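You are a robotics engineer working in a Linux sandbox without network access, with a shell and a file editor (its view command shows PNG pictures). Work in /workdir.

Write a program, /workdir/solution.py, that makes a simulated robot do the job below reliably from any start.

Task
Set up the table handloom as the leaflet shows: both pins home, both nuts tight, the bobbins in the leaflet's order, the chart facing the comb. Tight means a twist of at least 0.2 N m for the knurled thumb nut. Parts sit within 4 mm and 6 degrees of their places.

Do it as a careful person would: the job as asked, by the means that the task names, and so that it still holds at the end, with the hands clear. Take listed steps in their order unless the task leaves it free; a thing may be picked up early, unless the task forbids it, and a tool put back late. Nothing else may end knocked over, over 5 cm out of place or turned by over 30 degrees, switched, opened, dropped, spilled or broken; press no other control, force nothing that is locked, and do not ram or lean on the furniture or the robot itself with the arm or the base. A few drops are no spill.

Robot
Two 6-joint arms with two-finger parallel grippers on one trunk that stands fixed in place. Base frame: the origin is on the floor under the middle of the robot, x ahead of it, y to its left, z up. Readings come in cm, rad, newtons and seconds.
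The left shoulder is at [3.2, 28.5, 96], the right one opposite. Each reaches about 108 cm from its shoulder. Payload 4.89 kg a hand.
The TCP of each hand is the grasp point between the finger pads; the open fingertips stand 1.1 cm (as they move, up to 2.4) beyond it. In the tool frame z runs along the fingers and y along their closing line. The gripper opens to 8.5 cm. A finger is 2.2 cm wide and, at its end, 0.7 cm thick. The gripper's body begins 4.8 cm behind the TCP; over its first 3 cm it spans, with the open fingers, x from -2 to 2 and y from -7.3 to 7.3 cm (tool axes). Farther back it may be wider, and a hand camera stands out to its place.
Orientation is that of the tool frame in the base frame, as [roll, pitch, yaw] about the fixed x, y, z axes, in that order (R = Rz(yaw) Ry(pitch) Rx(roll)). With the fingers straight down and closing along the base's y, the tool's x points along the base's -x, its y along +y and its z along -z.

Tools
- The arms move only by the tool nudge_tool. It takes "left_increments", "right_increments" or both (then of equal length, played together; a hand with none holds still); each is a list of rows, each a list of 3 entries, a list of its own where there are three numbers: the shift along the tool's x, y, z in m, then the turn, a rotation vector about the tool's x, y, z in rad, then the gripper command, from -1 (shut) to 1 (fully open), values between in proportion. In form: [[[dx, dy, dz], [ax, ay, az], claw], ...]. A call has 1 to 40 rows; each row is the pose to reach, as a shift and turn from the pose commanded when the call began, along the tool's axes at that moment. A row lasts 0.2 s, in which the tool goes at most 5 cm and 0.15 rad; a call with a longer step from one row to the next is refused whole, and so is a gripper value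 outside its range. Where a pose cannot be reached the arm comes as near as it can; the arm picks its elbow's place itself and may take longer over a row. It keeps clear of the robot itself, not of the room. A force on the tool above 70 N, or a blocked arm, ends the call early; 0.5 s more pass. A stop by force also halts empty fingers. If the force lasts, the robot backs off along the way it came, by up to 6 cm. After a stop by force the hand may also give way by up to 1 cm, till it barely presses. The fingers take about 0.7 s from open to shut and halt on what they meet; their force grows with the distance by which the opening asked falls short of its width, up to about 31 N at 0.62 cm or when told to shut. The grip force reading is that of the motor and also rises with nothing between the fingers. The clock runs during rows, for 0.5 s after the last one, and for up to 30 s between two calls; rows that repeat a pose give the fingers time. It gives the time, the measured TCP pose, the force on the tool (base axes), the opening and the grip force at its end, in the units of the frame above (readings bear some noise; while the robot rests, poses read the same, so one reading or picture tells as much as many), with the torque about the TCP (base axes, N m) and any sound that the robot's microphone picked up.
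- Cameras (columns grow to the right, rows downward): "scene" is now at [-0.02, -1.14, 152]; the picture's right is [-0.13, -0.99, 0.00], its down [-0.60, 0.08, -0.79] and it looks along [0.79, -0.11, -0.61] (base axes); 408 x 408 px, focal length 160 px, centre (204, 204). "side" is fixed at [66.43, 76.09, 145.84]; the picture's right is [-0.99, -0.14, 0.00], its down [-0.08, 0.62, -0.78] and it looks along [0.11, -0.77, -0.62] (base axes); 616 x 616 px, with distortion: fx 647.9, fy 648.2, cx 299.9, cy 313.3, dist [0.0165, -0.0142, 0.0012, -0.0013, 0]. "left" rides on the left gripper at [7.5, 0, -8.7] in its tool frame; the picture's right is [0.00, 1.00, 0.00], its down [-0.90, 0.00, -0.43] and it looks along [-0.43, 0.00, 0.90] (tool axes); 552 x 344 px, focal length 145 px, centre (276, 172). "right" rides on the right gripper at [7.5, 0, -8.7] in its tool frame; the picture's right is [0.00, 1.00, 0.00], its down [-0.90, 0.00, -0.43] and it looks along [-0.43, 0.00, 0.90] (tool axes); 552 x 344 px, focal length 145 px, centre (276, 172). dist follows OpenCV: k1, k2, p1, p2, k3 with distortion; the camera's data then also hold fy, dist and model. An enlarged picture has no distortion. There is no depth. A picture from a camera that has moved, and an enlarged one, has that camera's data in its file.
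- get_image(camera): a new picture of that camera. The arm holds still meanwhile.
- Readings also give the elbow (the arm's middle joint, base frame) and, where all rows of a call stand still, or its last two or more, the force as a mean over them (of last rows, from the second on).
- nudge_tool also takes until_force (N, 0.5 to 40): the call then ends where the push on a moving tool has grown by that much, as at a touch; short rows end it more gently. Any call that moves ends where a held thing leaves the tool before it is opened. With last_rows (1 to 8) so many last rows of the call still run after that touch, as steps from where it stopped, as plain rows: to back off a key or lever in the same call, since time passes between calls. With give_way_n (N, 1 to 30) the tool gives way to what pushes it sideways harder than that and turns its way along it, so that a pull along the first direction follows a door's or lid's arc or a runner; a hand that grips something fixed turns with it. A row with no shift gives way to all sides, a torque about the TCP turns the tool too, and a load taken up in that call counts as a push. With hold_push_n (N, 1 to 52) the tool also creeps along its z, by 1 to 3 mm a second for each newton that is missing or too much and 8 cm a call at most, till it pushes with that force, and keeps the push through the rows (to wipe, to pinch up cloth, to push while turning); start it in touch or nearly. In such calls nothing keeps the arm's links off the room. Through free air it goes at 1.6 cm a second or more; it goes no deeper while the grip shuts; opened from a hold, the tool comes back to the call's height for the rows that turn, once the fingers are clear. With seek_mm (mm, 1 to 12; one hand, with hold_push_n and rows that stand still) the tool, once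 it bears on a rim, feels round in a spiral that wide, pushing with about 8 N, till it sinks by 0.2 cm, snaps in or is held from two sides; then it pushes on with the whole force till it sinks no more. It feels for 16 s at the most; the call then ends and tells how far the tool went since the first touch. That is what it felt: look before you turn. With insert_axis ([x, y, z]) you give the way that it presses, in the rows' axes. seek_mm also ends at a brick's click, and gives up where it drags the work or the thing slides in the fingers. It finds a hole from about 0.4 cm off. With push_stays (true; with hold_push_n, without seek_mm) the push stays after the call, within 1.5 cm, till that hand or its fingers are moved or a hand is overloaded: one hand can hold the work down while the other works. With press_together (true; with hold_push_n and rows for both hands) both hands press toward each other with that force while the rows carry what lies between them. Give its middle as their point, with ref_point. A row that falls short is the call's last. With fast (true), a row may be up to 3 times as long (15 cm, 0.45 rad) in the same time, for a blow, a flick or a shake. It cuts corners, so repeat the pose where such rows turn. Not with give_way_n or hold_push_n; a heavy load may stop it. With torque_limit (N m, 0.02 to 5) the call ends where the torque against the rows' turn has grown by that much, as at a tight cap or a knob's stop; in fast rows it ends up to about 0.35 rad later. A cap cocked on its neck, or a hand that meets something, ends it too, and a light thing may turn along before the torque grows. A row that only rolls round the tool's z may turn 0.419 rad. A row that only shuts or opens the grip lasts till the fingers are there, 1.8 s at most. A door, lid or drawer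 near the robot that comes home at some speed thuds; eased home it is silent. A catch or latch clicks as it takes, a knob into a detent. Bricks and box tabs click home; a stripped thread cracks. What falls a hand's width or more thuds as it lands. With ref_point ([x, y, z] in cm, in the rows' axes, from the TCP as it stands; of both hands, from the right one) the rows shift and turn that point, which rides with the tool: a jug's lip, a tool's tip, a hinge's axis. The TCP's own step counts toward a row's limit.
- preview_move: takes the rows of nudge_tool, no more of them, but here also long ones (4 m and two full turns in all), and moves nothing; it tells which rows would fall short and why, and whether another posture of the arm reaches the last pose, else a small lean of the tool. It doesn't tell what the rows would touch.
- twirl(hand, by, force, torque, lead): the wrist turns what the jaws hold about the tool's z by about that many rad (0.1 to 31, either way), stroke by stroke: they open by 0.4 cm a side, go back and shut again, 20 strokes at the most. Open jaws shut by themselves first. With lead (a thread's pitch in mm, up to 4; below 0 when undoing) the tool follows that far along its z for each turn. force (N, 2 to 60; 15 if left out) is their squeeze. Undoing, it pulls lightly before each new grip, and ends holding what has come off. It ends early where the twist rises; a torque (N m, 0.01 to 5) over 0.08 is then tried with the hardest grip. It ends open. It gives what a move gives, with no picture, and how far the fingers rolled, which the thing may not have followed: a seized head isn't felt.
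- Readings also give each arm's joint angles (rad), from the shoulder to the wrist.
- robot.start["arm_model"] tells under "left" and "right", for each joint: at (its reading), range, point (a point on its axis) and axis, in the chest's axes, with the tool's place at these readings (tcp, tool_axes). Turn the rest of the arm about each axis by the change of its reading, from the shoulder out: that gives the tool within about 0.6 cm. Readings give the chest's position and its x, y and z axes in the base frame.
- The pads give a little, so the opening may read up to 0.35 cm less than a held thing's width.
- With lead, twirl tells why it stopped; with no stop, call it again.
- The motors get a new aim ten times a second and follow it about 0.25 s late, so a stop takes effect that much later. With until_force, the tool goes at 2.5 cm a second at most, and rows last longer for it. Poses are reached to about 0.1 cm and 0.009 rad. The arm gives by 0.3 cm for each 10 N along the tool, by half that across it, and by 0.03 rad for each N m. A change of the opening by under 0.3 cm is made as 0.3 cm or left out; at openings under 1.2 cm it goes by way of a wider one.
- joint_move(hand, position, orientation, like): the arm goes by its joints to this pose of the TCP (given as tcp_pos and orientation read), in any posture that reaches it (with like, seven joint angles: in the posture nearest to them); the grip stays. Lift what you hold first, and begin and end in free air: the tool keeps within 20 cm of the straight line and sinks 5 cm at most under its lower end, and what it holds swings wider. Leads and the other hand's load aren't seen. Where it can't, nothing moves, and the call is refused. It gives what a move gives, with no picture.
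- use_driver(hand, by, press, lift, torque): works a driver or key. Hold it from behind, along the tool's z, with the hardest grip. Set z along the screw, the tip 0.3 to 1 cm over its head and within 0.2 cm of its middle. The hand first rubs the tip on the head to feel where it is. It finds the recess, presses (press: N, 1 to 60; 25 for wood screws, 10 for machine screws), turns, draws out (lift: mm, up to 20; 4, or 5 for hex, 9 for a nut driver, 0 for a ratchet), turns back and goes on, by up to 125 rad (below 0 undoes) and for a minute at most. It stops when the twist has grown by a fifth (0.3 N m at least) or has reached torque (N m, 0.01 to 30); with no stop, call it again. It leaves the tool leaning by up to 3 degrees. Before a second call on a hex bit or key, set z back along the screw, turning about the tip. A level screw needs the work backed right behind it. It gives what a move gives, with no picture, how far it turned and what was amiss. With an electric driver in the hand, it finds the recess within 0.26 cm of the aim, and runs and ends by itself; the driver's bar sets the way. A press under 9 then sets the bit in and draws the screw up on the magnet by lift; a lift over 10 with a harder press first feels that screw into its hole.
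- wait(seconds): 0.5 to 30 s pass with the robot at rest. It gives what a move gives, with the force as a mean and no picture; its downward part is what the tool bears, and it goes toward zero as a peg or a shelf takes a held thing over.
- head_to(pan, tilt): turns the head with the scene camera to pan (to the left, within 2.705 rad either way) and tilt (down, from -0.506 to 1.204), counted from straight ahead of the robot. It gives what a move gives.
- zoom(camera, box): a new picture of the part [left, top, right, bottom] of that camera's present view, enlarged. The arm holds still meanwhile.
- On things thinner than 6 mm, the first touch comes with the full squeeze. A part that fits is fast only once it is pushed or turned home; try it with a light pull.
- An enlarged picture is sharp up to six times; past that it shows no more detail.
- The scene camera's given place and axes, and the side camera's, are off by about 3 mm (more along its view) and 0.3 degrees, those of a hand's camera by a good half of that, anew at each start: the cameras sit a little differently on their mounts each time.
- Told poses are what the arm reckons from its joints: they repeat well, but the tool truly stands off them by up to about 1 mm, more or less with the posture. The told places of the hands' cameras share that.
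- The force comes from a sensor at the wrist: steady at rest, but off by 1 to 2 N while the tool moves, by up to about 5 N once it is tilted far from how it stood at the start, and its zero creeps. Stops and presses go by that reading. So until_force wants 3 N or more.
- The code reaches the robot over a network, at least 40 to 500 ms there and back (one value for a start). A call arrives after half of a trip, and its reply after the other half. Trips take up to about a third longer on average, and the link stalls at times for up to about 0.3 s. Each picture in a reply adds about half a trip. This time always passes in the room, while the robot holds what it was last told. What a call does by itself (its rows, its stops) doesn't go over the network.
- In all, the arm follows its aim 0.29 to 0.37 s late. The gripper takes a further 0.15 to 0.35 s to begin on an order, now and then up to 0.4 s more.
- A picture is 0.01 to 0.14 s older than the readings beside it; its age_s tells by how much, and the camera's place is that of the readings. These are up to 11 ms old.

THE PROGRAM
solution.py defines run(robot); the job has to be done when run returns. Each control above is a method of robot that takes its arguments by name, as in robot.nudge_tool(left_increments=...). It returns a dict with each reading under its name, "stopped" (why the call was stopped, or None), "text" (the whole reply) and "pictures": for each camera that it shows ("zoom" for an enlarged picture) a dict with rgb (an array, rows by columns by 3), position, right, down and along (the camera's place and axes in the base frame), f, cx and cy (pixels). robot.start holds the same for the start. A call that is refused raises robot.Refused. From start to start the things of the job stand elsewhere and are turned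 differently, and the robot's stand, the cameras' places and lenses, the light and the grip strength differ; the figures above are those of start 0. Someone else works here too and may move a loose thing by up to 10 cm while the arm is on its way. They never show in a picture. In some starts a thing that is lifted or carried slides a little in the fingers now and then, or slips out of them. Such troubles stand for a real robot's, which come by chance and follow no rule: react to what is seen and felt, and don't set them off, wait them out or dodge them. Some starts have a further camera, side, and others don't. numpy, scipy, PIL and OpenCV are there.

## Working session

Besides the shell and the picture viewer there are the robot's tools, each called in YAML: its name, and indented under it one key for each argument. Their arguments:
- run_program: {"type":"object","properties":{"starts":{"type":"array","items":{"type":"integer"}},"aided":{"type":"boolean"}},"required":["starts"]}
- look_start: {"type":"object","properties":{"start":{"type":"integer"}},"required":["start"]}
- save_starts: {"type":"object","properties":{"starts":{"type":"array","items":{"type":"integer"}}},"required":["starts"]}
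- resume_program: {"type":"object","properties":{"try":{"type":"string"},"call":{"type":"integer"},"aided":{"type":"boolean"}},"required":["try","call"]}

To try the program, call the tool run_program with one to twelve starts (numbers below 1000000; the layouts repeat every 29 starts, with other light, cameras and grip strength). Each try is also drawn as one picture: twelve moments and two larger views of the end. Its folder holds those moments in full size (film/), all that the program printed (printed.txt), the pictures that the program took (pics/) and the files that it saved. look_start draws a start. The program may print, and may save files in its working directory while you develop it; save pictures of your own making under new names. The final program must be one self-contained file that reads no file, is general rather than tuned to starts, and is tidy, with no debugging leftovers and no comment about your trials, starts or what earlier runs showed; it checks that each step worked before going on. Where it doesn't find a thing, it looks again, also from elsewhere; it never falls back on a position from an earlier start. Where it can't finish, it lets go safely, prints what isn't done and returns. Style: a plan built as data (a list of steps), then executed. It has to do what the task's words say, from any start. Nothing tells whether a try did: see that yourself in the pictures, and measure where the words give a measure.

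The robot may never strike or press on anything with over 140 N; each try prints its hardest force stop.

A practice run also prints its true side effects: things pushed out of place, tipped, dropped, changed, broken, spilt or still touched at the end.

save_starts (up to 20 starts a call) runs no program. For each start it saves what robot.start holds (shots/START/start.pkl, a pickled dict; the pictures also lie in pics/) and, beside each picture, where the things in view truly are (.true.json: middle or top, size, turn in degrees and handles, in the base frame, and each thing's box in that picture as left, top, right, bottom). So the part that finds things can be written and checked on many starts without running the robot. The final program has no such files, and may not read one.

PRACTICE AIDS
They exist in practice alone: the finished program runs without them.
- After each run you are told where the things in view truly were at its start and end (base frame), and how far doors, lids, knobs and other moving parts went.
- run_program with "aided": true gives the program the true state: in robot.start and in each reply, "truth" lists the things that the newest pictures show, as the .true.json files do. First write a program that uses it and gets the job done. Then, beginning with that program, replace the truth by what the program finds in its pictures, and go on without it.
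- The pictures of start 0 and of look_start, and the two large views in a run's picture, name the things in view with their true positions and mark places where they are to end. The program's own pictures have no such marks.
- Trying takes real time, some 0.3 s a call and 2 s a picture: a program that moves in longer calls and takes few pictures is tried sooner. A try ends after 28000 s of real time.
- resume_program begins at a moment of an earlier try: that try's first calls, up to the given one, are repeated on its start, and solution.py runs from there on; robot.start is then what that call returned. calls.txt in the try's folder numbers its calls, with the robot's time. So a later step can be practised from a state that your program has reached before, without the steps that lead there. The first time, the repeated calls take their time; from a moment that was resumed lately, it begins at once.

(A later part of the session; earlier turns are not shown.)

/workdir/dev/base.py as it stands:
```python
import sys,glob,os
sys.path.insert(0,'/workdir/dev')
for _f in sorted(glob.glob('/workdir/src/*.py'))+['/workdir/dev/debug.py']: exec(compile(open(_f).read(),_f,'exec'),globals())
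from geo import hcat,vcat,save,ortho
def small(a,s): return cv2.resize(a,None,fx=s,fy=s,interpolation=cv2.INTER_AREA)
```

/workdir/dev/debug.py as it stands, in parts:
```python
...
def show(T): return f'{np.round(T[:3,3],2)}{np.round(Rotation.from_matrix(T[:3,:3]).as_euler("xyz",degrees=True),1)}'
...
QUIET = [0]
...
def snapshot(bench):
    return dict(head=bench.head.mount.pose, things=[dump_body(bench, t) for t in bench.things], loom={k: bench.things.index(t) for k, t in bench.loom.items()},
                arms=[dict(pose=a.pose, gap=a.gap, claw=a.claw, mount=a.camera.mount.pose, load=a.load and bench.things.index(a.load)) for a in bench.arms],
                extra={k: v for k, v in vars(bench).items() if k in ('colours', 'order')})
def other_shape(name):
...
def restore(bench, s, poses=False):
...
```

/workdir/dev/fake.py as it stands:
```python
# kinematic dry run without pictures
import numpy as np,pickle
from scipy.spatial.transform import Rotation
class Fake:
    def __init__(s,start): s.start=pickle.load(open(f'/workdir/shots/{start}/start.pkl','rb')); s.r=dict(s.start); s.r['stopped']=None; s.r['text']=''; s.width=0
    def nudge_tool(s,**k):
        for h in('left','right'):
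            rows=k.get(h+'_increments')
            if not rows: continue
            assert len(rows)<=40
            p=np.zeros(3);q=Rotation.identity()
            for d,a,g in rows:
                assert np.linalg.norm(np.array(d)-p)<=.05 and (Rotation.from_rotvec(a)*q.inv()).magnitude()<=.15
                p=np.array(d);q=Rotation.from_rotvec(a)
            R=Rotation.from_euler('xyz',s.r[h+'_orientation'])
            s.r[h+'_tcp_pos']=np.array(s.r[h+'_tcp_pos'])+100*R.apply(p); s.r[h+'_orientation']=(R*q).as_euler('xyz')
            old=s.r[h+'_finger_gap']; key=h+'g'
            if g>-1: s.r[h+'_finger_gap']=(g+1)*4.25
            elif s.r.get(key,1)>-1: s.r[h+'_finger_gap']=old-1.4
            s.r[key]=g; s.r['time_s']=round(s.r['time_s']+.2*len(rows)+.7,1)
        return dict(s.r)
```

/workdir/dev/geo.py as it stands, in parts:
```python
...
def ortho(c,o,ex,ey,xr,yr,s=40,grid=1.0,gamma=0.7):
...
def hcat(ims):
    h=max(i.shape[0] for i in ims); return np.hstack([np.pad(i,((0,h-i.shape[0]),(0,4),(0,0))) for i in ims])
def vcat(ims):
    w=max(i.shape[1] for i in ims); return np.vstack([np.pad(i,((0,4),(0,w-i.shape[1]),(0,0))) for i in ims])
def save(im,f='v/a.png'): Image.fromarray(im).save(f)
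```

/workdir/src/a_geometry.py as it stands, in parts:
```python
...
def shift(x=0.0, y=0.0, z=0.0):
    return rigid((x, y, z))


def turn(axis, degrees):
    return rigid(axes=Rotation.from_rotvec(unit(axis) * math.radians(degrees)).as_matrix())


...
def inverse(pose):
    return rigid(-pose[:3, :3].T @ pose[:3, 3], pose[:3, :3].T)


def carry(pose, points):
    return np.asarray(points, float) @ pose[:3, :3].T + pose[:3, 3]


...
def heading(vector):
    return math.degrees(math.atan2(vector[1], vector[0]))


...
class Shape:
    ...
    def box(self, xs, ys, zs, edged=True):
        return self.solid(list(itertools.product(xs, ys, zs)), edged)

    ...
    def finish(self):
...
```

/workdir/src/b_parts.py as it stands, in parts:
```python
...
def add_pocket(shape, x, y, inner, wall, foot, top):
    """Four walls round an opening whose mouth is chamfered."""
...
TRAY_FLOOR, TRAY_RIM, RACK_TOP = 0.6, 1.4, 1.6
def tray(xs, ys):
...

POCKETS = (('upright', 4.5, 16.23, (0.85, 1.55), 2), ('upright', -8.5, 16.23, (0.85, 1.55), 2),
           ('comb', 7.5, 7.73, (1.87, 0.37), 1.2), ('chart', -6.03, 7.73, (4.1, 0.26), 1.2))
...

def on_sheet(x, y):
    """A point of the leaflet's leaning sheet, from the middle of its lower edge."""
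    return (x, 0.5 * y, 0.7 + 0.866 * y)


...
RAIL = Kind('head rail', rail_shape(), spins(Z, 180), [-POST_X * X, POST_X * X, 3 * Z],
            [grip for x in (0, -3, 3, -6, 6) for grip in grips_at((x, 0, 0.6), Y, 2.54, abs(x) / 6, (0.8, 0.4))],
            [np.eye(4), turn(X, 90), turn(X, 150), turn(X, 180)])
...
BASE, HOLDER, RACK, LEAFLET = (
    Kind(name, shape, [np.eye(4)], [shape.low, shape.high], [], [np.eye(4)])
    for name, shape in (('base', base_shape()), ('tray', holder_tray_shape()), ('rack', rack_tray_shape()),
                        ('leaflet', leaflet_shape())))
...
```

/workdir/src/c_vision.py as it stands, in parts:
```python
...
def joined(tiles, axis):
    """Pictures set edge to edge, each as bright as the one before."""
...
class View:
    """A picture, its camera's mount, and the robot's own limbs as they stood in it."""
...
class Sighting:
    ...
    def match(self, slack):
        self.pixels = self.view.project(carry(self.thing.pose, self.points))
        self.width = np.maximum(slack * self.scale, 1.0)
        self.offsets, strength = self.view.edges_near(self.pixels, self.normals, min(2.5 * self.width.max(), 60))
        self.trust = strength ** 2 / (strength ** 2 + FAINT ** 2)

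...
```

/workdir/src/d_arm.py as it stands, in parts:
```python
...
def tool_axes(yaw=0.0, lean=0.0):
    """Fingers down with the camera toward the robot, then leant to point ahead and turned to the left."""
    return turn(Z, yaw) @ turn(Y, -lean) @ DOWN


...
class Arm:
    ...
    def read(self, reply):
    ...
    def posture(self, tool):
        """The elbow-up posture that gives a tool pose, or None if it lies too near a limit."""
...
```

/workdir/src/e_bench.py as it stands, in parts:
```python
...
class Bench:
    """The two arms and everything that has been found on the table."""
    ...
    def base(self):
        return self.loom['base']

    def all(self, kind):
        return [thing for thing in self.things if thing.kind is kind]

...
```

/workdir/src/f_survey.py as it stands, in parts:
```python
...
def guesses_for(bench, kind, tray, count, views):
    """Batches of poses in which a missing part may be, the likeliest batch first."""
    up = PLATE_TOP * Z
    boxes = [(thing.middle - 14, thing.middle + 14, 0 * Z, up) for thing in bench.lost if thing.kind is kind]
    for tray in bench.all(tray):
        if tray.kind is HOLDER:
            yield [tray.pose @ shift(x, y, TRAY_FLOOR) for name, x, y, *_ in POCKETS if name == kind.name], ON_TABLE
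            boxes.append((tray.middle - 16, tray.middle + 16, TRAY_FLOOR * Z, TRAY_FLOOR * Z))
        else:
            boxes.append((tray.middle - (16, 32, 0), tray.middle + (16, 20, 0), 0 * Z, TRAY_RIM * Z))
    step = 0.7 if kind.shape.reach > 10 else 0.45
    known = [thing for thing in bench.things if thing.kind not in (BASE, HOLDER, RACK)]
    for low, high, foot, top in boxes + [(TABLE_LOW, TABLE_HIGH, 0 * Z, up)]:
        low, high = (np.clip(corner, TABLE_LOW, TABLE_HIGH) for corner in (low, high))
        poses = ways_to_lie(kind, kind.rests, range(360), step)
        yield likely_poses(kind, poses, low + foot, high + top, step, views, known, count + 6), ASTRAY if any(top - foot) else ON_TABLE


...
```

run_program:
  starts: [0,7,20,26]
  aided: true

```text
start 0: the program ran to its end; ended at 63 s after 29 calls; force stops 0; side effects: none; picture: runs/016_start0/film.png
truly, at the start (base frame, cm): loom base middle [80.5, -7.0, 76.6], turned -90.0 degrees; locking pin middle [68.1, 30.1, 75.4], turned -5.0 degrees; loom upright middle [89.7, 17.3, 85.7], turned -95.0 degrees; locking pin middle [67.0, 16.7, 75.4], turned -5.0 degrees; loom upright middle [90.7, 30.3, 85.7], turned -95.0 degrees; warp beam middle [80.1, -33.9, 76.7], turned 5.0 degrees; warp beam middle [80.5, -38.9, 76.7], turned 5.0 degrees; head rail middle [85.1, -28.7, 77.4], turned 1.0 degrees; heddle rod middle [88.6, -49.2, 75.9], turned -159.0 degrees; red wool bobbin middle [73.7, 20.9, 76.4], turned -95.0 degrees; blue wool bobbin middle [73.3, 16.6, 76.4], turned -95.0 degrees; yellow wool bobbin middle [74.4, 29.7, 76.4], turned -95.0 degrees; cream wool bobbin middle [74.8, 34.1, 76.4], turned -95.0 degrees; green wool bobbin middle [73.0, 12.2, 76.4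], turned -95.0 degrees; black wool bobbin middle [74.1, 25.3, 76.4], turned -95.0 degrees; carpet chart middle [82.0, 28.5, 79.6], turned -95.0 degrees
truly, at the end (base frame, cm): loom base middle [80.5, -7.0, 76.6], turned -90.0 degrees; locking pin middle [68.1, 30.1, 75.4], turned -5.0 degrees; loom upright middle [89.7, 17.3, 85.7], turned -95.0 degrees; locking pin middle [67.0, 16.7, 75.4], turned -5.0 degrees; loom upright middle [90.7, 30.3, 85.7], turned -95.0 degrees; warp beam middle [80.1, -33.9, 76.7], turned 5.0 degrees; warp beam middle [80.5, -38.9, 76.7], turned 5.0 degrees; head rail middle [85.1, -28.7, 77.4], turned 1.0 degrees; heddle rod middle [88.6, -49.2, 75.9], turned -159.0 degrees; red wool bobbin middle [73.7, 20.9, 76.4], turned -95.0 degrees; blue wool bobbin middle [73.3, 16.6, 76.4], turned -95.0 degrees; yellow wool bobbin middle [74.4, 29.7, 76.4], turned -95.0 degrees; cream wool bobbin middle [74.8, 34.1, 76.4], turned -95.0 degrees; green wool bobbin middle [73.0, 12.2, 76.4], turned -95.0 degrees; black wool bobbin middle [74.1, 25.3, 76.4], turned -95.0 degrees; carpet chart middle [82.0, 28.5, 79.6], turned -95.0 degrees
base0.56 tray0.54 rack0.43 leaf0.65 upri0.64 upri0.63 char0.68 comb0.55 bobb0.65 bobb0.64 bobb0.61 bobb0.61 bobb0.58 bobb0.53 pin0.64 pin0.62 nut0.66 nut0.63 head0.65 beam0.71 beam0.71 rod0.71 rod0.65 missing []
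order y [21, 34, 17, 30, 12, 25]
cpu 23

start 7: the program ran to its end; ended at 64 s after 33 calls; force stops 0; side effects: none; picture: runs/016_start7/film.png
truly, at the start (base frame, cm): loom base middle [73.3, 3.6, 76.6], turned -88.0 degrees; locking pin middle [63.0, 40.0, 75.4], turned 0.0 degrees; loom upright middle [85.5, 29.0, 85.7], turned -90.0 degrees; locking pin middle [63.0, 26.5, 75.4], turned 0.0 degrees; loom upright middle [85.5, 42.0, 85.7], turned -90.0 degrees; warp beam middle [74.6, -23.1, 76.7], turned 4.0 degrees; warp beam middle [74.8, -28.1, 76.7], turned 3.0 degrees; head rail middle [77.6, -15.0, 76.3], turned 33.0 degrees; heddle rod middle [73.4, -46.1, 75.4], turned -126.0 degrees; red wool bobbin middle [69.3, 31.3, 76.4], turned -90.0 degrees; blue wool bobbin middle [69.3, 26.9, 76.4], turned -90.0 degrees; yellow wool bobbin middle [69.3, 40.1, 76.4], turned -90.0 degrees; cream wool bobbin middle [69.3, 44.5, 76.4], turned -90.0 degrees; green wool bobbin middle [69.3, 22.5, 76.4], turned -90.0 degrees; black wool bobbin middle [69.3, 35.7, 76.4], turned -90.0 degrees; carpet chart middle [77.0, 39.5, 79.6], turned -90.0 degrees
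truly, at the end (base frame, cm): loom base middle [73.3, 3.6, 76.6], turned -88.0 degrees; locking pin middle [63.0, 40.0, 75.4], turned 0.0 degrees; loom upright middle [85.5, 29.0, 85.7], turned -90.0 degrees; locking pin middle [63.0, 26.5, 75.4], turned 0.0 degrees; loom upright middle [85.5, 42.0, 85.7], turned -90.0 degrees; warp beam middle [74.6, -23.1, 76.7], turned 4.0 degrees; warp beam middle [74.8, -28.1, 76.7], turned 3.0 degrees; head rail middle [77.6, -15.0, 76.3], turned 33.0 degrees; heddle rod middle [73.4, -46.1, 75.4], turned -126.0 degrees; red wool bobbin middle [69.3, 31.3, 76.4], turned -90.0 degrees; blue wool bobbin middle [69.3, 26.9, 76.4], turned -90.0 degrees; yellow wool bobbin middle [69.3, 40.1, 76.4], turned -90.0 degrees; cream wool bobbin middle [69.3, 44.5, 76.4], turned -90.0 degrees; green wool bobbin middle [69.3, 22.5, 76.4], turned -90.0 degrees; black wool bobbin middle [69.3, 35.7, 76.4], turned -90.0 degrees; carpet chart middle [77.0, 39.5, 79.6], turned -90.0 degrees
base0.50 tray0.44 rack0.42 leaf0.49 upri0.49 upri0.47 char0.60 comb0.47 bobb0.63 bobb0.61 bobb0.61 bobb0.57 bobb0.55 bobb0.50 pin0.64 pin0.53 nut0.56 nut0.53 head0.58 beam0.57 beam0.56 rod0.64 rod0.57 missing []
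order y [31, 45, 27, 40, 23, 36]
cpu 29

start 20: the program ran to its end; ended at 55 s after 29 calls; force stops 0; side effects: none; picture: runs/016_start20/film.png
truly, at the start (base frame, cm): loom base middle [75.5, -2.0, 76.6], turned -90.0 degrees; locking pin middle [63.5, 34.3, 75.4], turned -1.0 degrees; loom upright middle [85.8, 22.9, 85.7], turned -91.0 degrees; locking pin middle [63.3, 20.8, 75.4], turned -1.0 degrees; loom upright middle [86.1, 35.9, 85.7], turned -91.0 degrees; warp beam middle [74.5, -29.0, 76.7], turned 0.0 degrees; warp beam middle [74.5, -34.0, 76.7], turned 0.0 degrees; head rail middle [73.8, -21.6, 77.4], turned 165.0 degrees; heddle rod middle [75.0, -47.1, 74.9], turned 1.0 degrees; red wool bobbin middle [69.7, 25.5, 76.4], turned -91.0 degrees; blue wool bobbin middle [69.6, 21.1, 76.4], turned -91.0 degrees; yellow wool bobbin middle [69.8, 34.3, 76.4], turned -91.0 degrees; cream wool bobbin middle [69.9, 38.7, 76.4], turned -91.0 degrees; green wool bobbin middle [69.5, 16.7, 76.4], turned -91.0 degrees; black wool bobbin middle [69.7, 29.9, 76.4], turned -91.0 degrees; carpet chart middle [77.5, 33.5, 79.6], turned -91.0 degrees
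truly, at the end (base frame, cm): loom base middle [75.5, -2.0, 76.6], turned -90.0 degrees; locking pin middle [63.5, 34.3, 75.4], turned -1.0 degrees; loom upright middle [85.8, 22.9, 85.7], turned -91.0 degrees; locking pin middle [63.3, 20.8, 75.4], turned -1.0 degrees; loom upright middle [86.1, 35.9, 85.7], turned -91.0 degrees; warp beam middle [74.5, -29.0, 76.7], turned 0.0 degrees; warp beam middle [74.5, -34.0, 76.7], turned 0.0 degrees; head rail middle [73.8, -21.6, 77.4], turned 165.0 degrees; heddle rod middle [75.0, -47.1, 74.9], turned 1.0 degrees; red wool bobbin middle [69.7, 25.5, 76.4], turned -91.0 degrees; blue wool bobbin middle [69.6, 21.1, 76.4], turned -91.0 degrees; yellow wool bobbin middle [69.8, 34.3, 76.4], turned -91.0 degrees; cream wool bobbin middle [69.9, 38.7, 76.4], turned -91.0 degrees; green wool bobbin middle [69.5, 16.7, 76.4], turned -91.0 degrees; black wool bobbin middle [69.7, 29.9, 76.4], turned -91.0 degrees; carpet chart middle [77.5, 33.5, 79.6], turned -91.0 degrees
base0.64 tray0.50 rack0.40 leaf0.69 upri0.73 upri0.54 char0.63 comb0.63 bobb0.60 bobb0.57 bobb0.57 bobb0.56 bobb0.56 bobb0.55 pin0.56 pin0.51 nut0.71 nut0.67 head0.69 beam0.65 beam0.65 rod0.69 rod0.69 missing []
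order y [25, 38, 21, 34, 17, 30]
cpu 23

start 26: the program ran to its end; ended at 60 s after 29 calls; force stops 0; side effects: none; picture: runs/016_start26/film.png
truly, at the start (base frame, cm): loom base middle [72.8, 6.6, 76.6], turned -92.0 degrees; locking pin middle [61.0, 44.1, 75.4], turned 2.0 degrees; loom upright middle [84.0, 34.1, 85.7], turned -88.0 degrees; locking pin middle [61.6, 30.6, 75.4], turned 2.0 degrees; loom upright middle [83.4, 47.1, 85.7], turned -88.0 degrees; warp beam middle [72.7, -19.8, 76.7], turned 2.0 degrees; warp beam middle [75.0, -24.8, 76.7], turned 1.0 degrees; head rail middle [72.6, -13.8, 77.4], turned 2.0 degrees; heddle rod middle [82.2, -35.0, 76.0], turned 175.0 degrees; red wool bobbin middle [67.7, 35.7, 76.4], turned -88.0 degrees; blue wool bobbin middle [67.9, 31.3, 76.4], turned -88.0 degrees; yellow wool bobbin middle [67.3, 44.5, 76.4], turned -88.0 degrees; cream wool bobbin middle [67.2, 48.9, 76.4], turned -88.0 degrees; green wool bobbin middle [68.1, 26.9, 76.4], turned -88.0 degrees; black wool bobbin middle [67.5, 40.1, 76.4], turned -88.0 degrees; carpet chart middle [75.1, 44.2, 79.6], turned -88.0 degrees
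truly, at the end (base frame, cm): loom base middle [72.8, 6.6, 76.6], turned -92.0 degrees; locking pin middle [61.0, 44.1, 75.4], turned 2.0 degrees; loom upright middle [84.0, 34.1, 85.7], turned -88.0 degrees; locking pin middle [61.6, 30.6, 75.4], turned 2.0 degrees; loom upright middle [83.4, 47.1, 85.7], turned -88.0 degrees; warp beam middle [72.7, -19.8, 76.7], turned 2.0 degrees; warp beam middle [75.0, -24.8, 76.7], turned 1.0 degrees; head rail middle [72.6, -13.8, 77.4], turned 2.0 degrees; heddle rod middle [82.2, -35.0, 76.0], turned 175.0 degrees; red wool bobbin middle [67.7, 35.7, 76.4], turned -88.0 degrees; blue wool bobbin middle [67.9, 31.3, 76.4], turned -88.0 degrees; yellow wool bobbin middle [67.3, 44.5, 76.4], turned -88.0 degrees; cream wool bobbin middle [67.2, 48.9, 76.4], turned -88.0 degrees; green wool bobbin middle [68.1, 26.9, 76.4], turned -88.0 degrees; black wool bobbin middle [67.5, 40.1, 76.4], turned -88.0 degrees; carpet chart middle [75.1, 44.2, 79.6], turned -88.0 degrees
base0.52 tray0.49 rack0.53 leaf0.75 upri0.69 upri0.60 char0.58 comb0.48 bobb0.84 bobb0.79 bobb0.76 bobb0.69 bobb0.64 bobb0.49 pin0.73 pin0.64 nut0.67 nut0.63 head0.65 beam0.65 beam0.64 rod0.69 rod0.58 missing []
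order y [36, 49, 31, 45, 27, 40]
cpu 22
```

```bash
cd /workdir; cat >> dev/base.py <<'E'
class Replay:
    def __init__(s,f): s.start,s.log=pickle.load(open(f,'rb')); s.i=0
    def __getattr__(s,name):
        def call(**k):
            n,_,r=s.log[s.i]; s.i+=1; assert n==name,(n,name,s.i)
            return dict(r,pictures={c:dict(p,rgb=cv2.imdecode(p['rgb'],-1)) for c,p in r['pictures'].items()})
        return call
def logged_views(run):
    """bench restored from state.pkl, and the views of the log (tiles joined)"""
    rp=Replay(f'/workdir/runs/{run}/log.pkl'); bench=Bench(rp); restore(bench,pickle.load(open(f'/workdir/runs/{run}/state.pkl','rb')))
    cams={c.name:c for c in [a.camera for a in bench.arms]+[bench.head]}; groups=[]
    for n,k,r in rp.log:
        if n=='nudge_tool':
            for a in bench.arms: a.read(r)
            groups.append(None)
        if n=='zoom':
            p=dict(r['pictures']['zoom']); p['rgb']=cv2.imdecode(p['rgb'],-1)
            if groups[-1] and groups[-1][0]==k['camera'] and abs(groups[-1][1][0]['f']-p['f'])<1: groups[-1][1].append(p)
            else: groups.append((k['camera'],[p],bench.limbs()))
    views=[]
    for cam,tiles,limbs in filter(None,groups):
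        cols=sum(abs(t['cy']-tiles[0]['cy'])<5 for t in tiles)
        rgb=joined([joined([t['rgb'] for t in tiles[i:i+cols]],1) for i in range(0,len(tiles),cols)],0)
        views.append(View(dict(tiles[0],rgb=rgb),cams[cam].mount,limbs)); views[-1].name=cam
    return bench,views,rp.start.get('truth')
def errors(bench,truth):
    out=[]
    for t in truth:
        c=np.array(t['centre']); b=min((b for b in bench.things if b.kind not in(HOLDER,RACK)),key=lambda b:np.linalg.norm(b.middle-c)); out.append((b.name,b.middle-c))
    return out
E
sed -i "s/    return {'base': base_shape.*/    return KINDS[name].shape/" dev/debug.py
cat > dev/s4.py <<'E'
exec(open('/workdir/dev/base.py').read()); QUIET[0]=1
for run in sys.argv[1:]:
    bench,views,truth=logged_views(run)
    print(run,[v.name for v in views]); print(' mounts',[show(c.mount.pose) for c in [a.camera for a in bench.arms]+[bench.head]])
    print(' ',' '.join(f'{t.name[:4]}{t.support:.2f}' for t in bench.things))
    print(' ',' '.join(f'{n[:4]}{e}' for n,e in errors(bench,truth)))
    print(' ',[show(t.pose) for t in bench.all(RAIL)+bench.all(LEAFLET)]); print(bench.wanted.T)
E
python3 dev/s4.py 016_start{0,7,20,26}
```

```text
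016_start0 ['left', 'right', 'scene', 'left', 'right', 'scene', 'left', 'left', 'right', 'right']
 mounts ['[-0.11 -0.1   0.19][-0.1  0.1 -0.1]', '[-0.02 -0.04  0.01][ 0.2  0.1 -0.1]', '[-0.    0.28  0.22][ 0.1  0.2 -0.2]']
  base0.67 tray0.54 rack0.43 leaf0.65 upri0.76 upri0.77 char0.69 comb0.72 bobb0.84 bobb0.83 bobb0.80 bobb0.84 bobb0.83 bobb0.77 pin0.80 pin0.76 nut0.81 nut0.83 head0.79 beam0.84 beam0.81 rod0.79 rod0.79
  base[ 0.09 -0.   -0.02] pin[ 0.05  0.04 -0.08] upri[ 0.    0.08 -0.07] pin[ 0.08 -0.01 -0.12] upri[ 0.03  0.04 -0.07] beam[ 0.1  0.  -0.1] beam[ 0.13  0.03 -0.07] head[ 0.06  0.09 -0.05] rod[ 0.16  0.09 -0.08] bobb[ 0.04  0.06 -0.07] bobb[ 0.09 -0.03 -0.07] bobb[ 0.03  0.03 -0.07] bobb[-0.02  0.02 -0.09] bobb[ 0.04 -0.01 -0.09] bobb[-0.01  0.04 -0.08] char[-0.1   0.03 -0.01]
  ['[ 85.16 -28.61  75.55][-0.2  0.   1.2]', '[102.25   4.28  74.  ][   0.     0.  -100.9]']Traceback (most recent call last):
  File "/workdir/dev/s4.py", line 7, in <module>
    print(' ',[show(t.pose) for t in bench.all(RAIL)+bench.all(LEAFLET)]); print(bench.wanted.T)
                                                                                 ^^^^^^^^^^^^^^
AttributeError: 'NoneType' object has no attribute 'T'
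```

```bash
cd /workdir; sed -i "s/if k in ('colours', 'order')/if k in ('wanted',)/" dev/debug.py; sed -i 's/; print(bench.wanted.T)//' dev/s4.py; python3 dev/s4.py 016_start{7,20,26} | grep -v "^016"
```

```text
 mounts ['[ 0.05 -0.06  0.1 ][-0.1 -0.  -0.1]', '[ 0.22 -0.28  0.42][ 0.1 -0.  -0.2]', '[ 0.21 -0.03  0.05][-0.2  0.2 -0.1]']
  base0.58 tray0.44 rack0.42 leaf0.49 upri0.70 upri0.70 char0.69 comb0.62 bobb0.76 bobb0.74 bobb0.81 bobb0.77 bobb0.75 bobb0.80 pin0.71 pin0.72 nut0.82 nut0.74 head0.62 beam0.73 beam0.73 rod0.74 rod0.72
  base[-0.01  0.1  -0.02] pin[-0.06  0.06 -0.05] upri[-0.07  0.07 -0.07] pin[-0.03  0.06 -0.08] upri[-0.04  0.08 -0.11] beam[ 0.01  0.15 -0.09] beam[ 0.08  0.22 -0.09] head[-0.02  0.12 -0.12] rod[ 0.13  0.09 -0.1 ] bobb[-0.06  0.04 -0.07] bobb[-0.03  0.07 -0.06] bobb[-0.07  0.05 -0.04] bobb[-0.07  0.03 -0.05] bobb[-0.06  0.06 -0.06] bobb[-0.06  0.04 -0.06] char[-0.07  0.07 -0.05]
  ['[ 78.2  -15.68  77.67][ 146.    -3.4 -147.4]', '[93.09 15.47 74.  ][  0.   -0.  -91.6]']
 mounts ['[ 0.12  0.04 -0.2 ][ 0.1  0.1 -0. ]', '[0.18 0.06 0.23][ 0.2 -0.   0.1]', '[-0.06 -0.18 -0.49][0.1 0.1 0.4]']
  base0.64 tray0.50 rack0.40 leaf0.69 upri0.77 upri0.74 char0.69 comb0.69 bobb0.80 bobb0.76 bobb0.78 bobb0.75 bobb0.78 bobb0.77 pin0.74 pin0.75 nut0.80 nut0.85 head0.70 beam0.73 beam0.61 rod0.78 rod0.79
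  base[-0.    0.05 -0.02] pin[ 0.16  0.06 -0.05] upri[ 0.06 -0.07 -0.08] pin[ 0.06  0.04 -0.06] upri[ 0.05 -0.11 -0.05] beam[-0.    0.06 -0.19] beam[-0.2   0.17  0.26] head[ 0.02  0.08 -0.1 ] rod[ 0.01 -0.01 -0.24] bobb[ 0.03 -0.02 -0.06] bobb[ 0.05  0.01 -0.07] bobb[ 0.15 -0.02 -0.07] bobb[ 0.14 -0.04 -0.02] bobb[ 0.05  0.02 -0.07] bobb[ 0.14 -0.01 -0.08] char[ 0.1  -0.01 -0.05]
  ['[ 73.82 -21.49  75.5 ][ -0.6  -0.2 165.2]', '[98.29  6.45 74.  ][  0.    0.  -84.3]']
 mounts ['[-0.01  0.08  0.33][-0.1  0.   0.2]', '[-0.15 -0.4  -0.09][-0.4  0.   0.1]', '[0.12 0.15 0.16][0.3 0.2 0.1]']
  base0.63 tray0.49 rack0.53 leaf0.75 upri0.72 upri0.74 char0.56 comb0.69 bobb0.82 bobb0.78 bobb0.79 bobb0.82 bobb0.79 bobb0.78 pin0.73 pin0.76 nut0.80 nut0.82 head0.78 beam0.77 beam0.77 rod0.77 rod0.75
  base[ 0.05  0.04 -0.02] pin[ 0.15  0.17 -0.1 ] upri[0.05 0.05 0.01] pin[ 0.11  0.17 -0.11] upri[ 0.12  0.05 -0.02] beam[ 0.1  -0.02 -0.15] beam[ 0.03  0.02 -0.14] head[ 0.03 -0.02 -0.11] rod[ 0.01 -0.01 -0.06] bobb[ 0.09  0.09 -0.06] bobb[ 0.08  0.09 -0.1 ] bobb[ 0.12  0.07 -0.05] bobb[ 0.05  0.1  -0.07] bobb[ 0.05  0.1  -0.08] bobb[ 0.11  0.09 -0.06] char[-0.   -0.24  0.05]
  ['[ 72.64 -13.81  75.49][ 0.3 -0.1  1.6]', '[98.75  0.89 74.  ][   0.    -0.  -105.3]']
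```

```bash
cd /workdir; cat > dev/s5.py <<'E'
exec(open('/workdir/dev/base.py').read()); QUIET[0]=1
def asdict(v):
    P=v.pose; return dict(rgb=np.clip(v.tone**2-6,0,255).astype(np.uint8),position=P[:3,3],right=P[:3,0],down=P[:3,1],along=P[:3,2],f=v.focal,cx=v.centre[0]+.5,cy=v.centre[1]+.5)
if __name__=='__main__':
  bench,views,truth=logged_views('016_start0')
  R=shift(80.58,-38.885,74)@turn(Z,4.85-90); L=shift(73.9,23.19,74)@turn(Z,-94.85)
  print(show(inverse(R)@bench.all(RACK)[0].pose),show(inverse(L)@bench.all(HOLDER)[0].pose))
  o=lambda v,P,z,xr,yr: ortho(asdict(v),carry(P,(0,0,z)),P[:3,0],P[:3,1],xr,yr,s=19,grid=2,gamma=1)
  save(vcat([hcat([o(views[1],R,1.4,(-17,15),(-18,18)),o(views[2],R,1.4,(-17,15),(-18,18))]),hcat([o(views[0],L,1.4,(-16,16),(-13,23)),o(views[2],L,1.4,(-16,16),(-13,23))])]))
E
python3 dev/s5.py
```

```text
[-0.06  0.05 -0.  ][ 0.  -0.   0.2] [ 0.43 -0.12 -0.  ][-0.  -0.   0.3]
```

View /workdir/v/a.png

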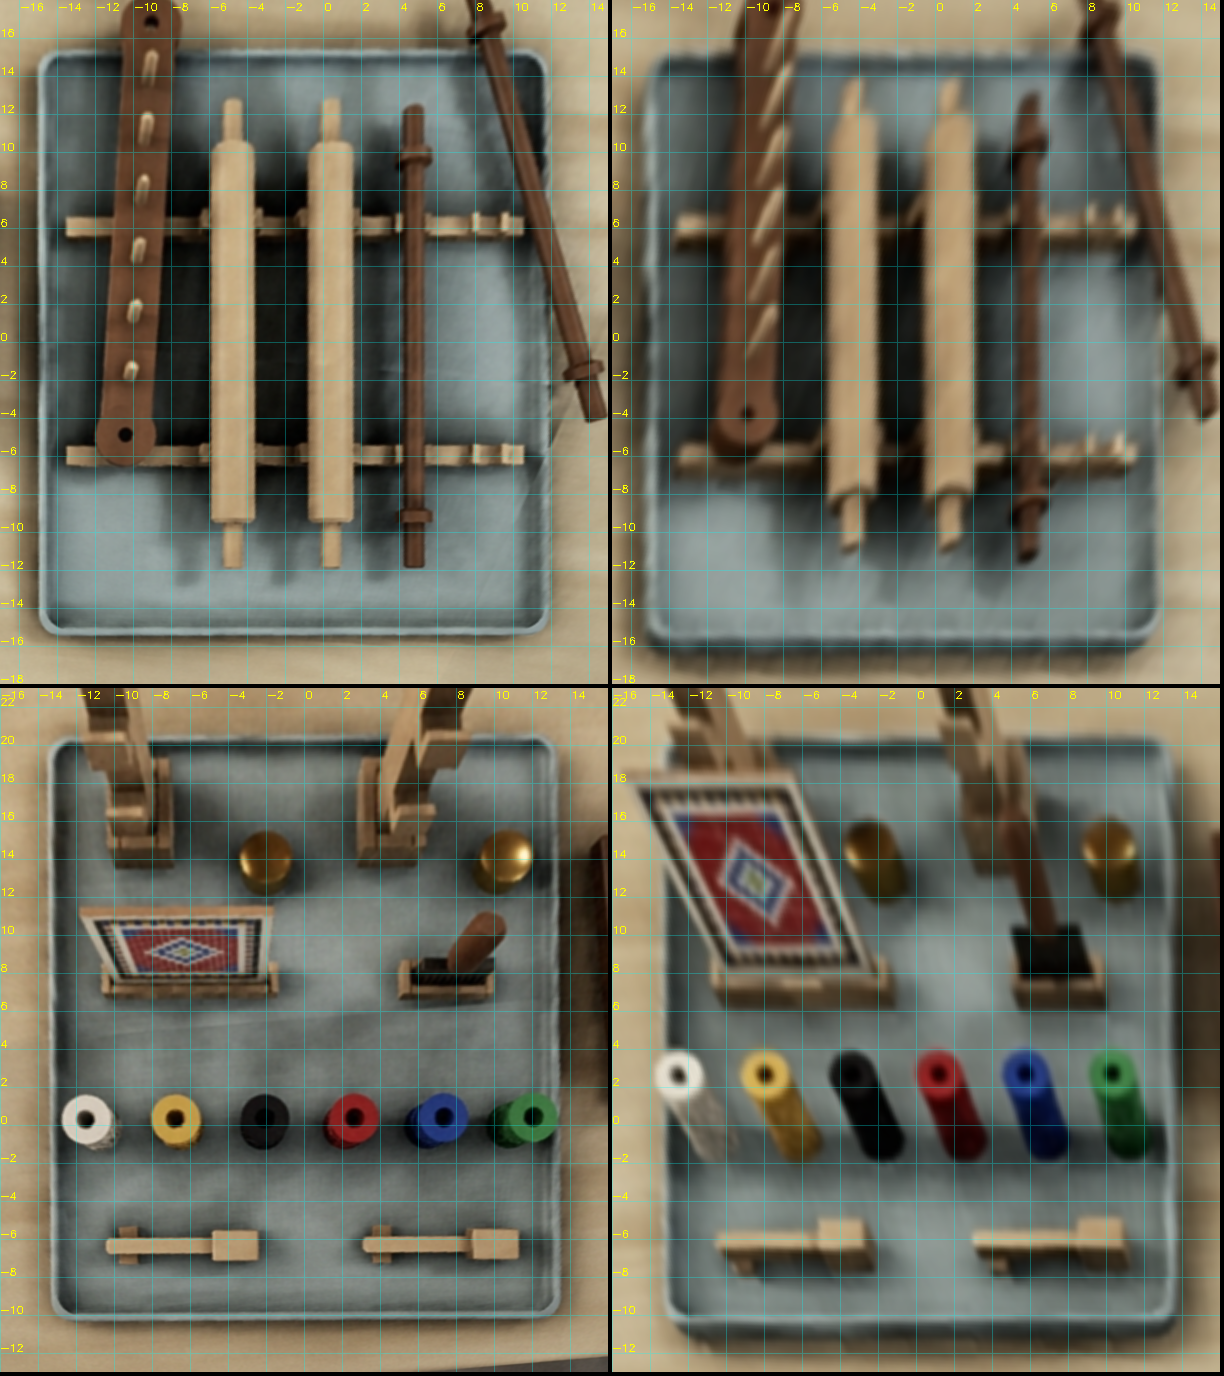

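```bash
cd /workdir; python3 - <<'E'
s=open('src/b_parts.py').read()
a=s.index('POCKETS = '); b=s.index('def on_sheet')
s=s[:a]+'''POCKETS = (('upright', 4.5, 16.23), ('upright', -8.5, 16.23), ('comb', 7.5, 7.73), ('chart', -6.03, 7.73))


def holder_tray_shape():
    """The tray of the small parts, with pockets for those that stand on end."""
    shape = tray((-13.4, 13.45), (-10.3, 20.55))
    sizes = {'upright': ((0.85, 1.55), 0.95, 2), 'comb': ((1.87, 0.37), 0.5, 1.2), 'chart': ((4.1, 0.26), 0.5, 1.2)}
    for name, x, y in POCKETS:
        inner, wall, height = sizes[name]
        add_pocket(shape, x, y, inner, wall, TRAY_FLOOR, TRAY_FLOOR + height)
    return shape.finish()


def rack_tray_shape():
    """The tray of the long parts, which lie along y between the lugs of two bars."""
    shape = tray((-15, 11.95), (-15.35, 15.35))
    for y in (-6, 6):
        shape.box((-13.5, 10.5), (y - 0.5, y + 0.5), (TRAY_FLOOR, RACK_TOP))
        shape.box((-6.6, 9.5), (y - 0.45, y + 0.45), (RACK_TOP + 0.1, RACK_TOP + 0.6), False)
    return shape.finish()


'''+s[b:]
open('src/b_parts.py','w').write(s)
s=open('src/f_survey.py').read()
s=s.replace("for name, x, y, *_ in POCKETS","for name, x, y in POCKETS")
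open('src/f_survey.py','w').write(s)
E
cat >> dev/base.py <<'E'
import re,json
def layouts():
    out={}
    for blk in open('/workdir/dev/summ.txt').read().split('== ')[1:]:
        L=blk.strip().split('\n'); s=int(L[0].split()[0]); items=[]
        for l in L[1:]:
            m=re.match(r'\s*(.*?) (\[.*?\]) (\[.*?\]) (\S+) (\S+) ',l+' ')
            items.append((m[1],np.array(json.loads(m[2])),float(m[4]),float(m[5])))
        if s<29: out[s]=items
    return out
def frames(items):
    g=lambda n:[i for i in items if n in i[0]]
    b=g('base')[0]; B=shift(*b[1][:2],74)@turn(Z,b[2])
    c,e=g('cream')[0][1],g('green')[0][1]; L=shift(*((c+e)/2)[:2],74)@turn(Z,heading(e-c))
    return B,L
E
cat > dev/r1.py <<'E'
exec(open('/workdir/dev/base.py').read())
from fake import Fake
bench=Bench(Fake(0))
def need(arm,p,elbow=.35):
    for d in np.arange(-10,15,.25):
        q=arm.posture(shift(*(p+d*-X))@tool_axes())
        if q is None or q.elbow<elbow: continue
        return d
    return 99
for s,items in layouts().items():
    B,L=frames(items)
    print(s,show(B),'studs',[min(need(a,carry(B,(x,0,21.2+2.76+3))) for a in bench.arms) for x in(-10.5,10.5)],'nuts',[need(bench.arms[0],carry(L,(x,13.74,.6+2.76+3))) for x in(-2.03,10.5)])
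E
python3 dev/r1.py | sed 's/np.float64//g'
```

```text
0 [80.5 -7.  74. ][  0.   0. -90.] studs [(-2.25), (-7.75)] nuts [(-7.25), (-5.0)]
1 [86.2 -2.  74. ][  0.   0. -86.] studs [(0.25), (0.25)] nuts [(-1.75), (1.0)]
2 [85.3 -2.  74. ][  0.   0. -91.] studs [(0.25), (-1.5)] nuts [(-7.5), (-5.75)]
3 [75.  -3.6 74. ][   0.    0. -102.] studs [(-7.25), (-10.0)] nuts [(-10.0), (-10.0)]
4 [85.8  2.8 74. ][  0.   0. -90.] studs [(-1.25), (1.0)] nuts [(-9.25), (-8.25)]
5 [79.9 -8.3 74. ][  0.   0. -94.] studs [(-1.5), (-9.5)] nuts [(-8.5), (-5.5)]
6 [72.  -6.4 74. ][  0.   0. -95.] studs [(-10.0), (-10.0)] nuts [(-10.0), (-9.5)]
7 [73.3  3.6 74. ][  0.   0. -88.] studs [(-10.0), (-10.0)] nuts [(-10.0), (-10.0)]
8 [79.   7.8 74. ][  0.   0. -85.] studs [(-10.0), (-2.5)] nuts [(-10.0), (-10.0)]
9 [83.3 -8.3 74. ][  0.   0. -85.] studs [(0.25), (-4.5)] nuts [(-3.75), (-0.75)]
10 [ 78. -11.  74.][  0.   0. -92.] studs [(-2.75), (-10.0)] nuts [(-10.0), (-6.0)]
11 [76.1 -1.3 74. ][  0.   0. -99.] studs [(-7.5), (-10.0)] nuts [(-10.0), (-10.0)]
12 [80.3 -6.6 74. ][  0.   0. -90.] studs [(-2.75), (-8.0)] nuts [(-7.25), (-4.0)]
13 [72. -7. 74.][  0.   0. -80.] studs [(-10.0), (-10.0)] nuts [(-10.0), (-9.0)]
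14 [76.8  2.9 74. ][  0.   0. -90.] studs [(-10.0), (-8.0)] nuts [(-10.0), (-9.0)]
15 [83.  -3.6 74. ][  0.   0. -93.] studs [(-0.75), (-4.75)] nuts [(-10.0), (-8.25)]
16 [86.7 -8.9 74. ][  0.   0. -94.] studs [(5.5), (-3.0)] nuts [(-7.25), (-4.0)]
17 [ 77.1 -11.   74. ][  0.   0. -90.] studs [(-4.25), (-10.0)] nuts [(-6.25), (-2.25)]
18 [79.  -2.2 74. ][  0.   0. -80.] studs [(-7.75), (-6.0)] nuts [(-10.0), (-10.0)]
19 [85.3 -1.6 74. ][  0.   0. -90.] studs [(0.0), (-1.25)] nuts [(-2.0), (0.25)]
20 [75.5 -2.  74. ][  0.   0. -90.] studs [(-9.5), (-10.0)] nuts [(-10.0), (-10.0)]
21 [ 88.7 -12.4  74. ][  0.   0. -92.] studs [(7.0), (-1.5)] nuts [(-5.5), (-1.75)]
22 [79.3 -1.5 74. ][  0.   0. -84.] studs [(-7.0), (-6.0)] nuts [(-7.75), (-5.25)]
23 [ 88.9 -12.6  74. ][  0.   0. -87.] studs [(6.25), (-0.25)] nuts [(-5.0), (-0.75)]
24 [74.4  2.2 74. ][  0.   0. -92.] studs [(-10.0), (-10.0)] nuts [(-10.0), (-10.0)]
25 [80.5 -2.  74. ][  0.   0. -90.] studs [(-4.5), (-6.25)] nuts [(-9.0), (-7.0)]
26 [72.8  6.6 74. ][  0.   0. -92.] studs [(-10.0), (-10.0)] nuts [(-10.0), (-10.0)]
27 [79.6  3.9 74. ][  0.   0. -93.] studs [(-7.25), (-5.25)] nuts [(-7.25), (-5.75)]
28 [73.7 -2.1 74. ][  0.   0. -92.] studs [(-10.0), (-10.0)] nuts [(-10.0), (-10.0)]
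```

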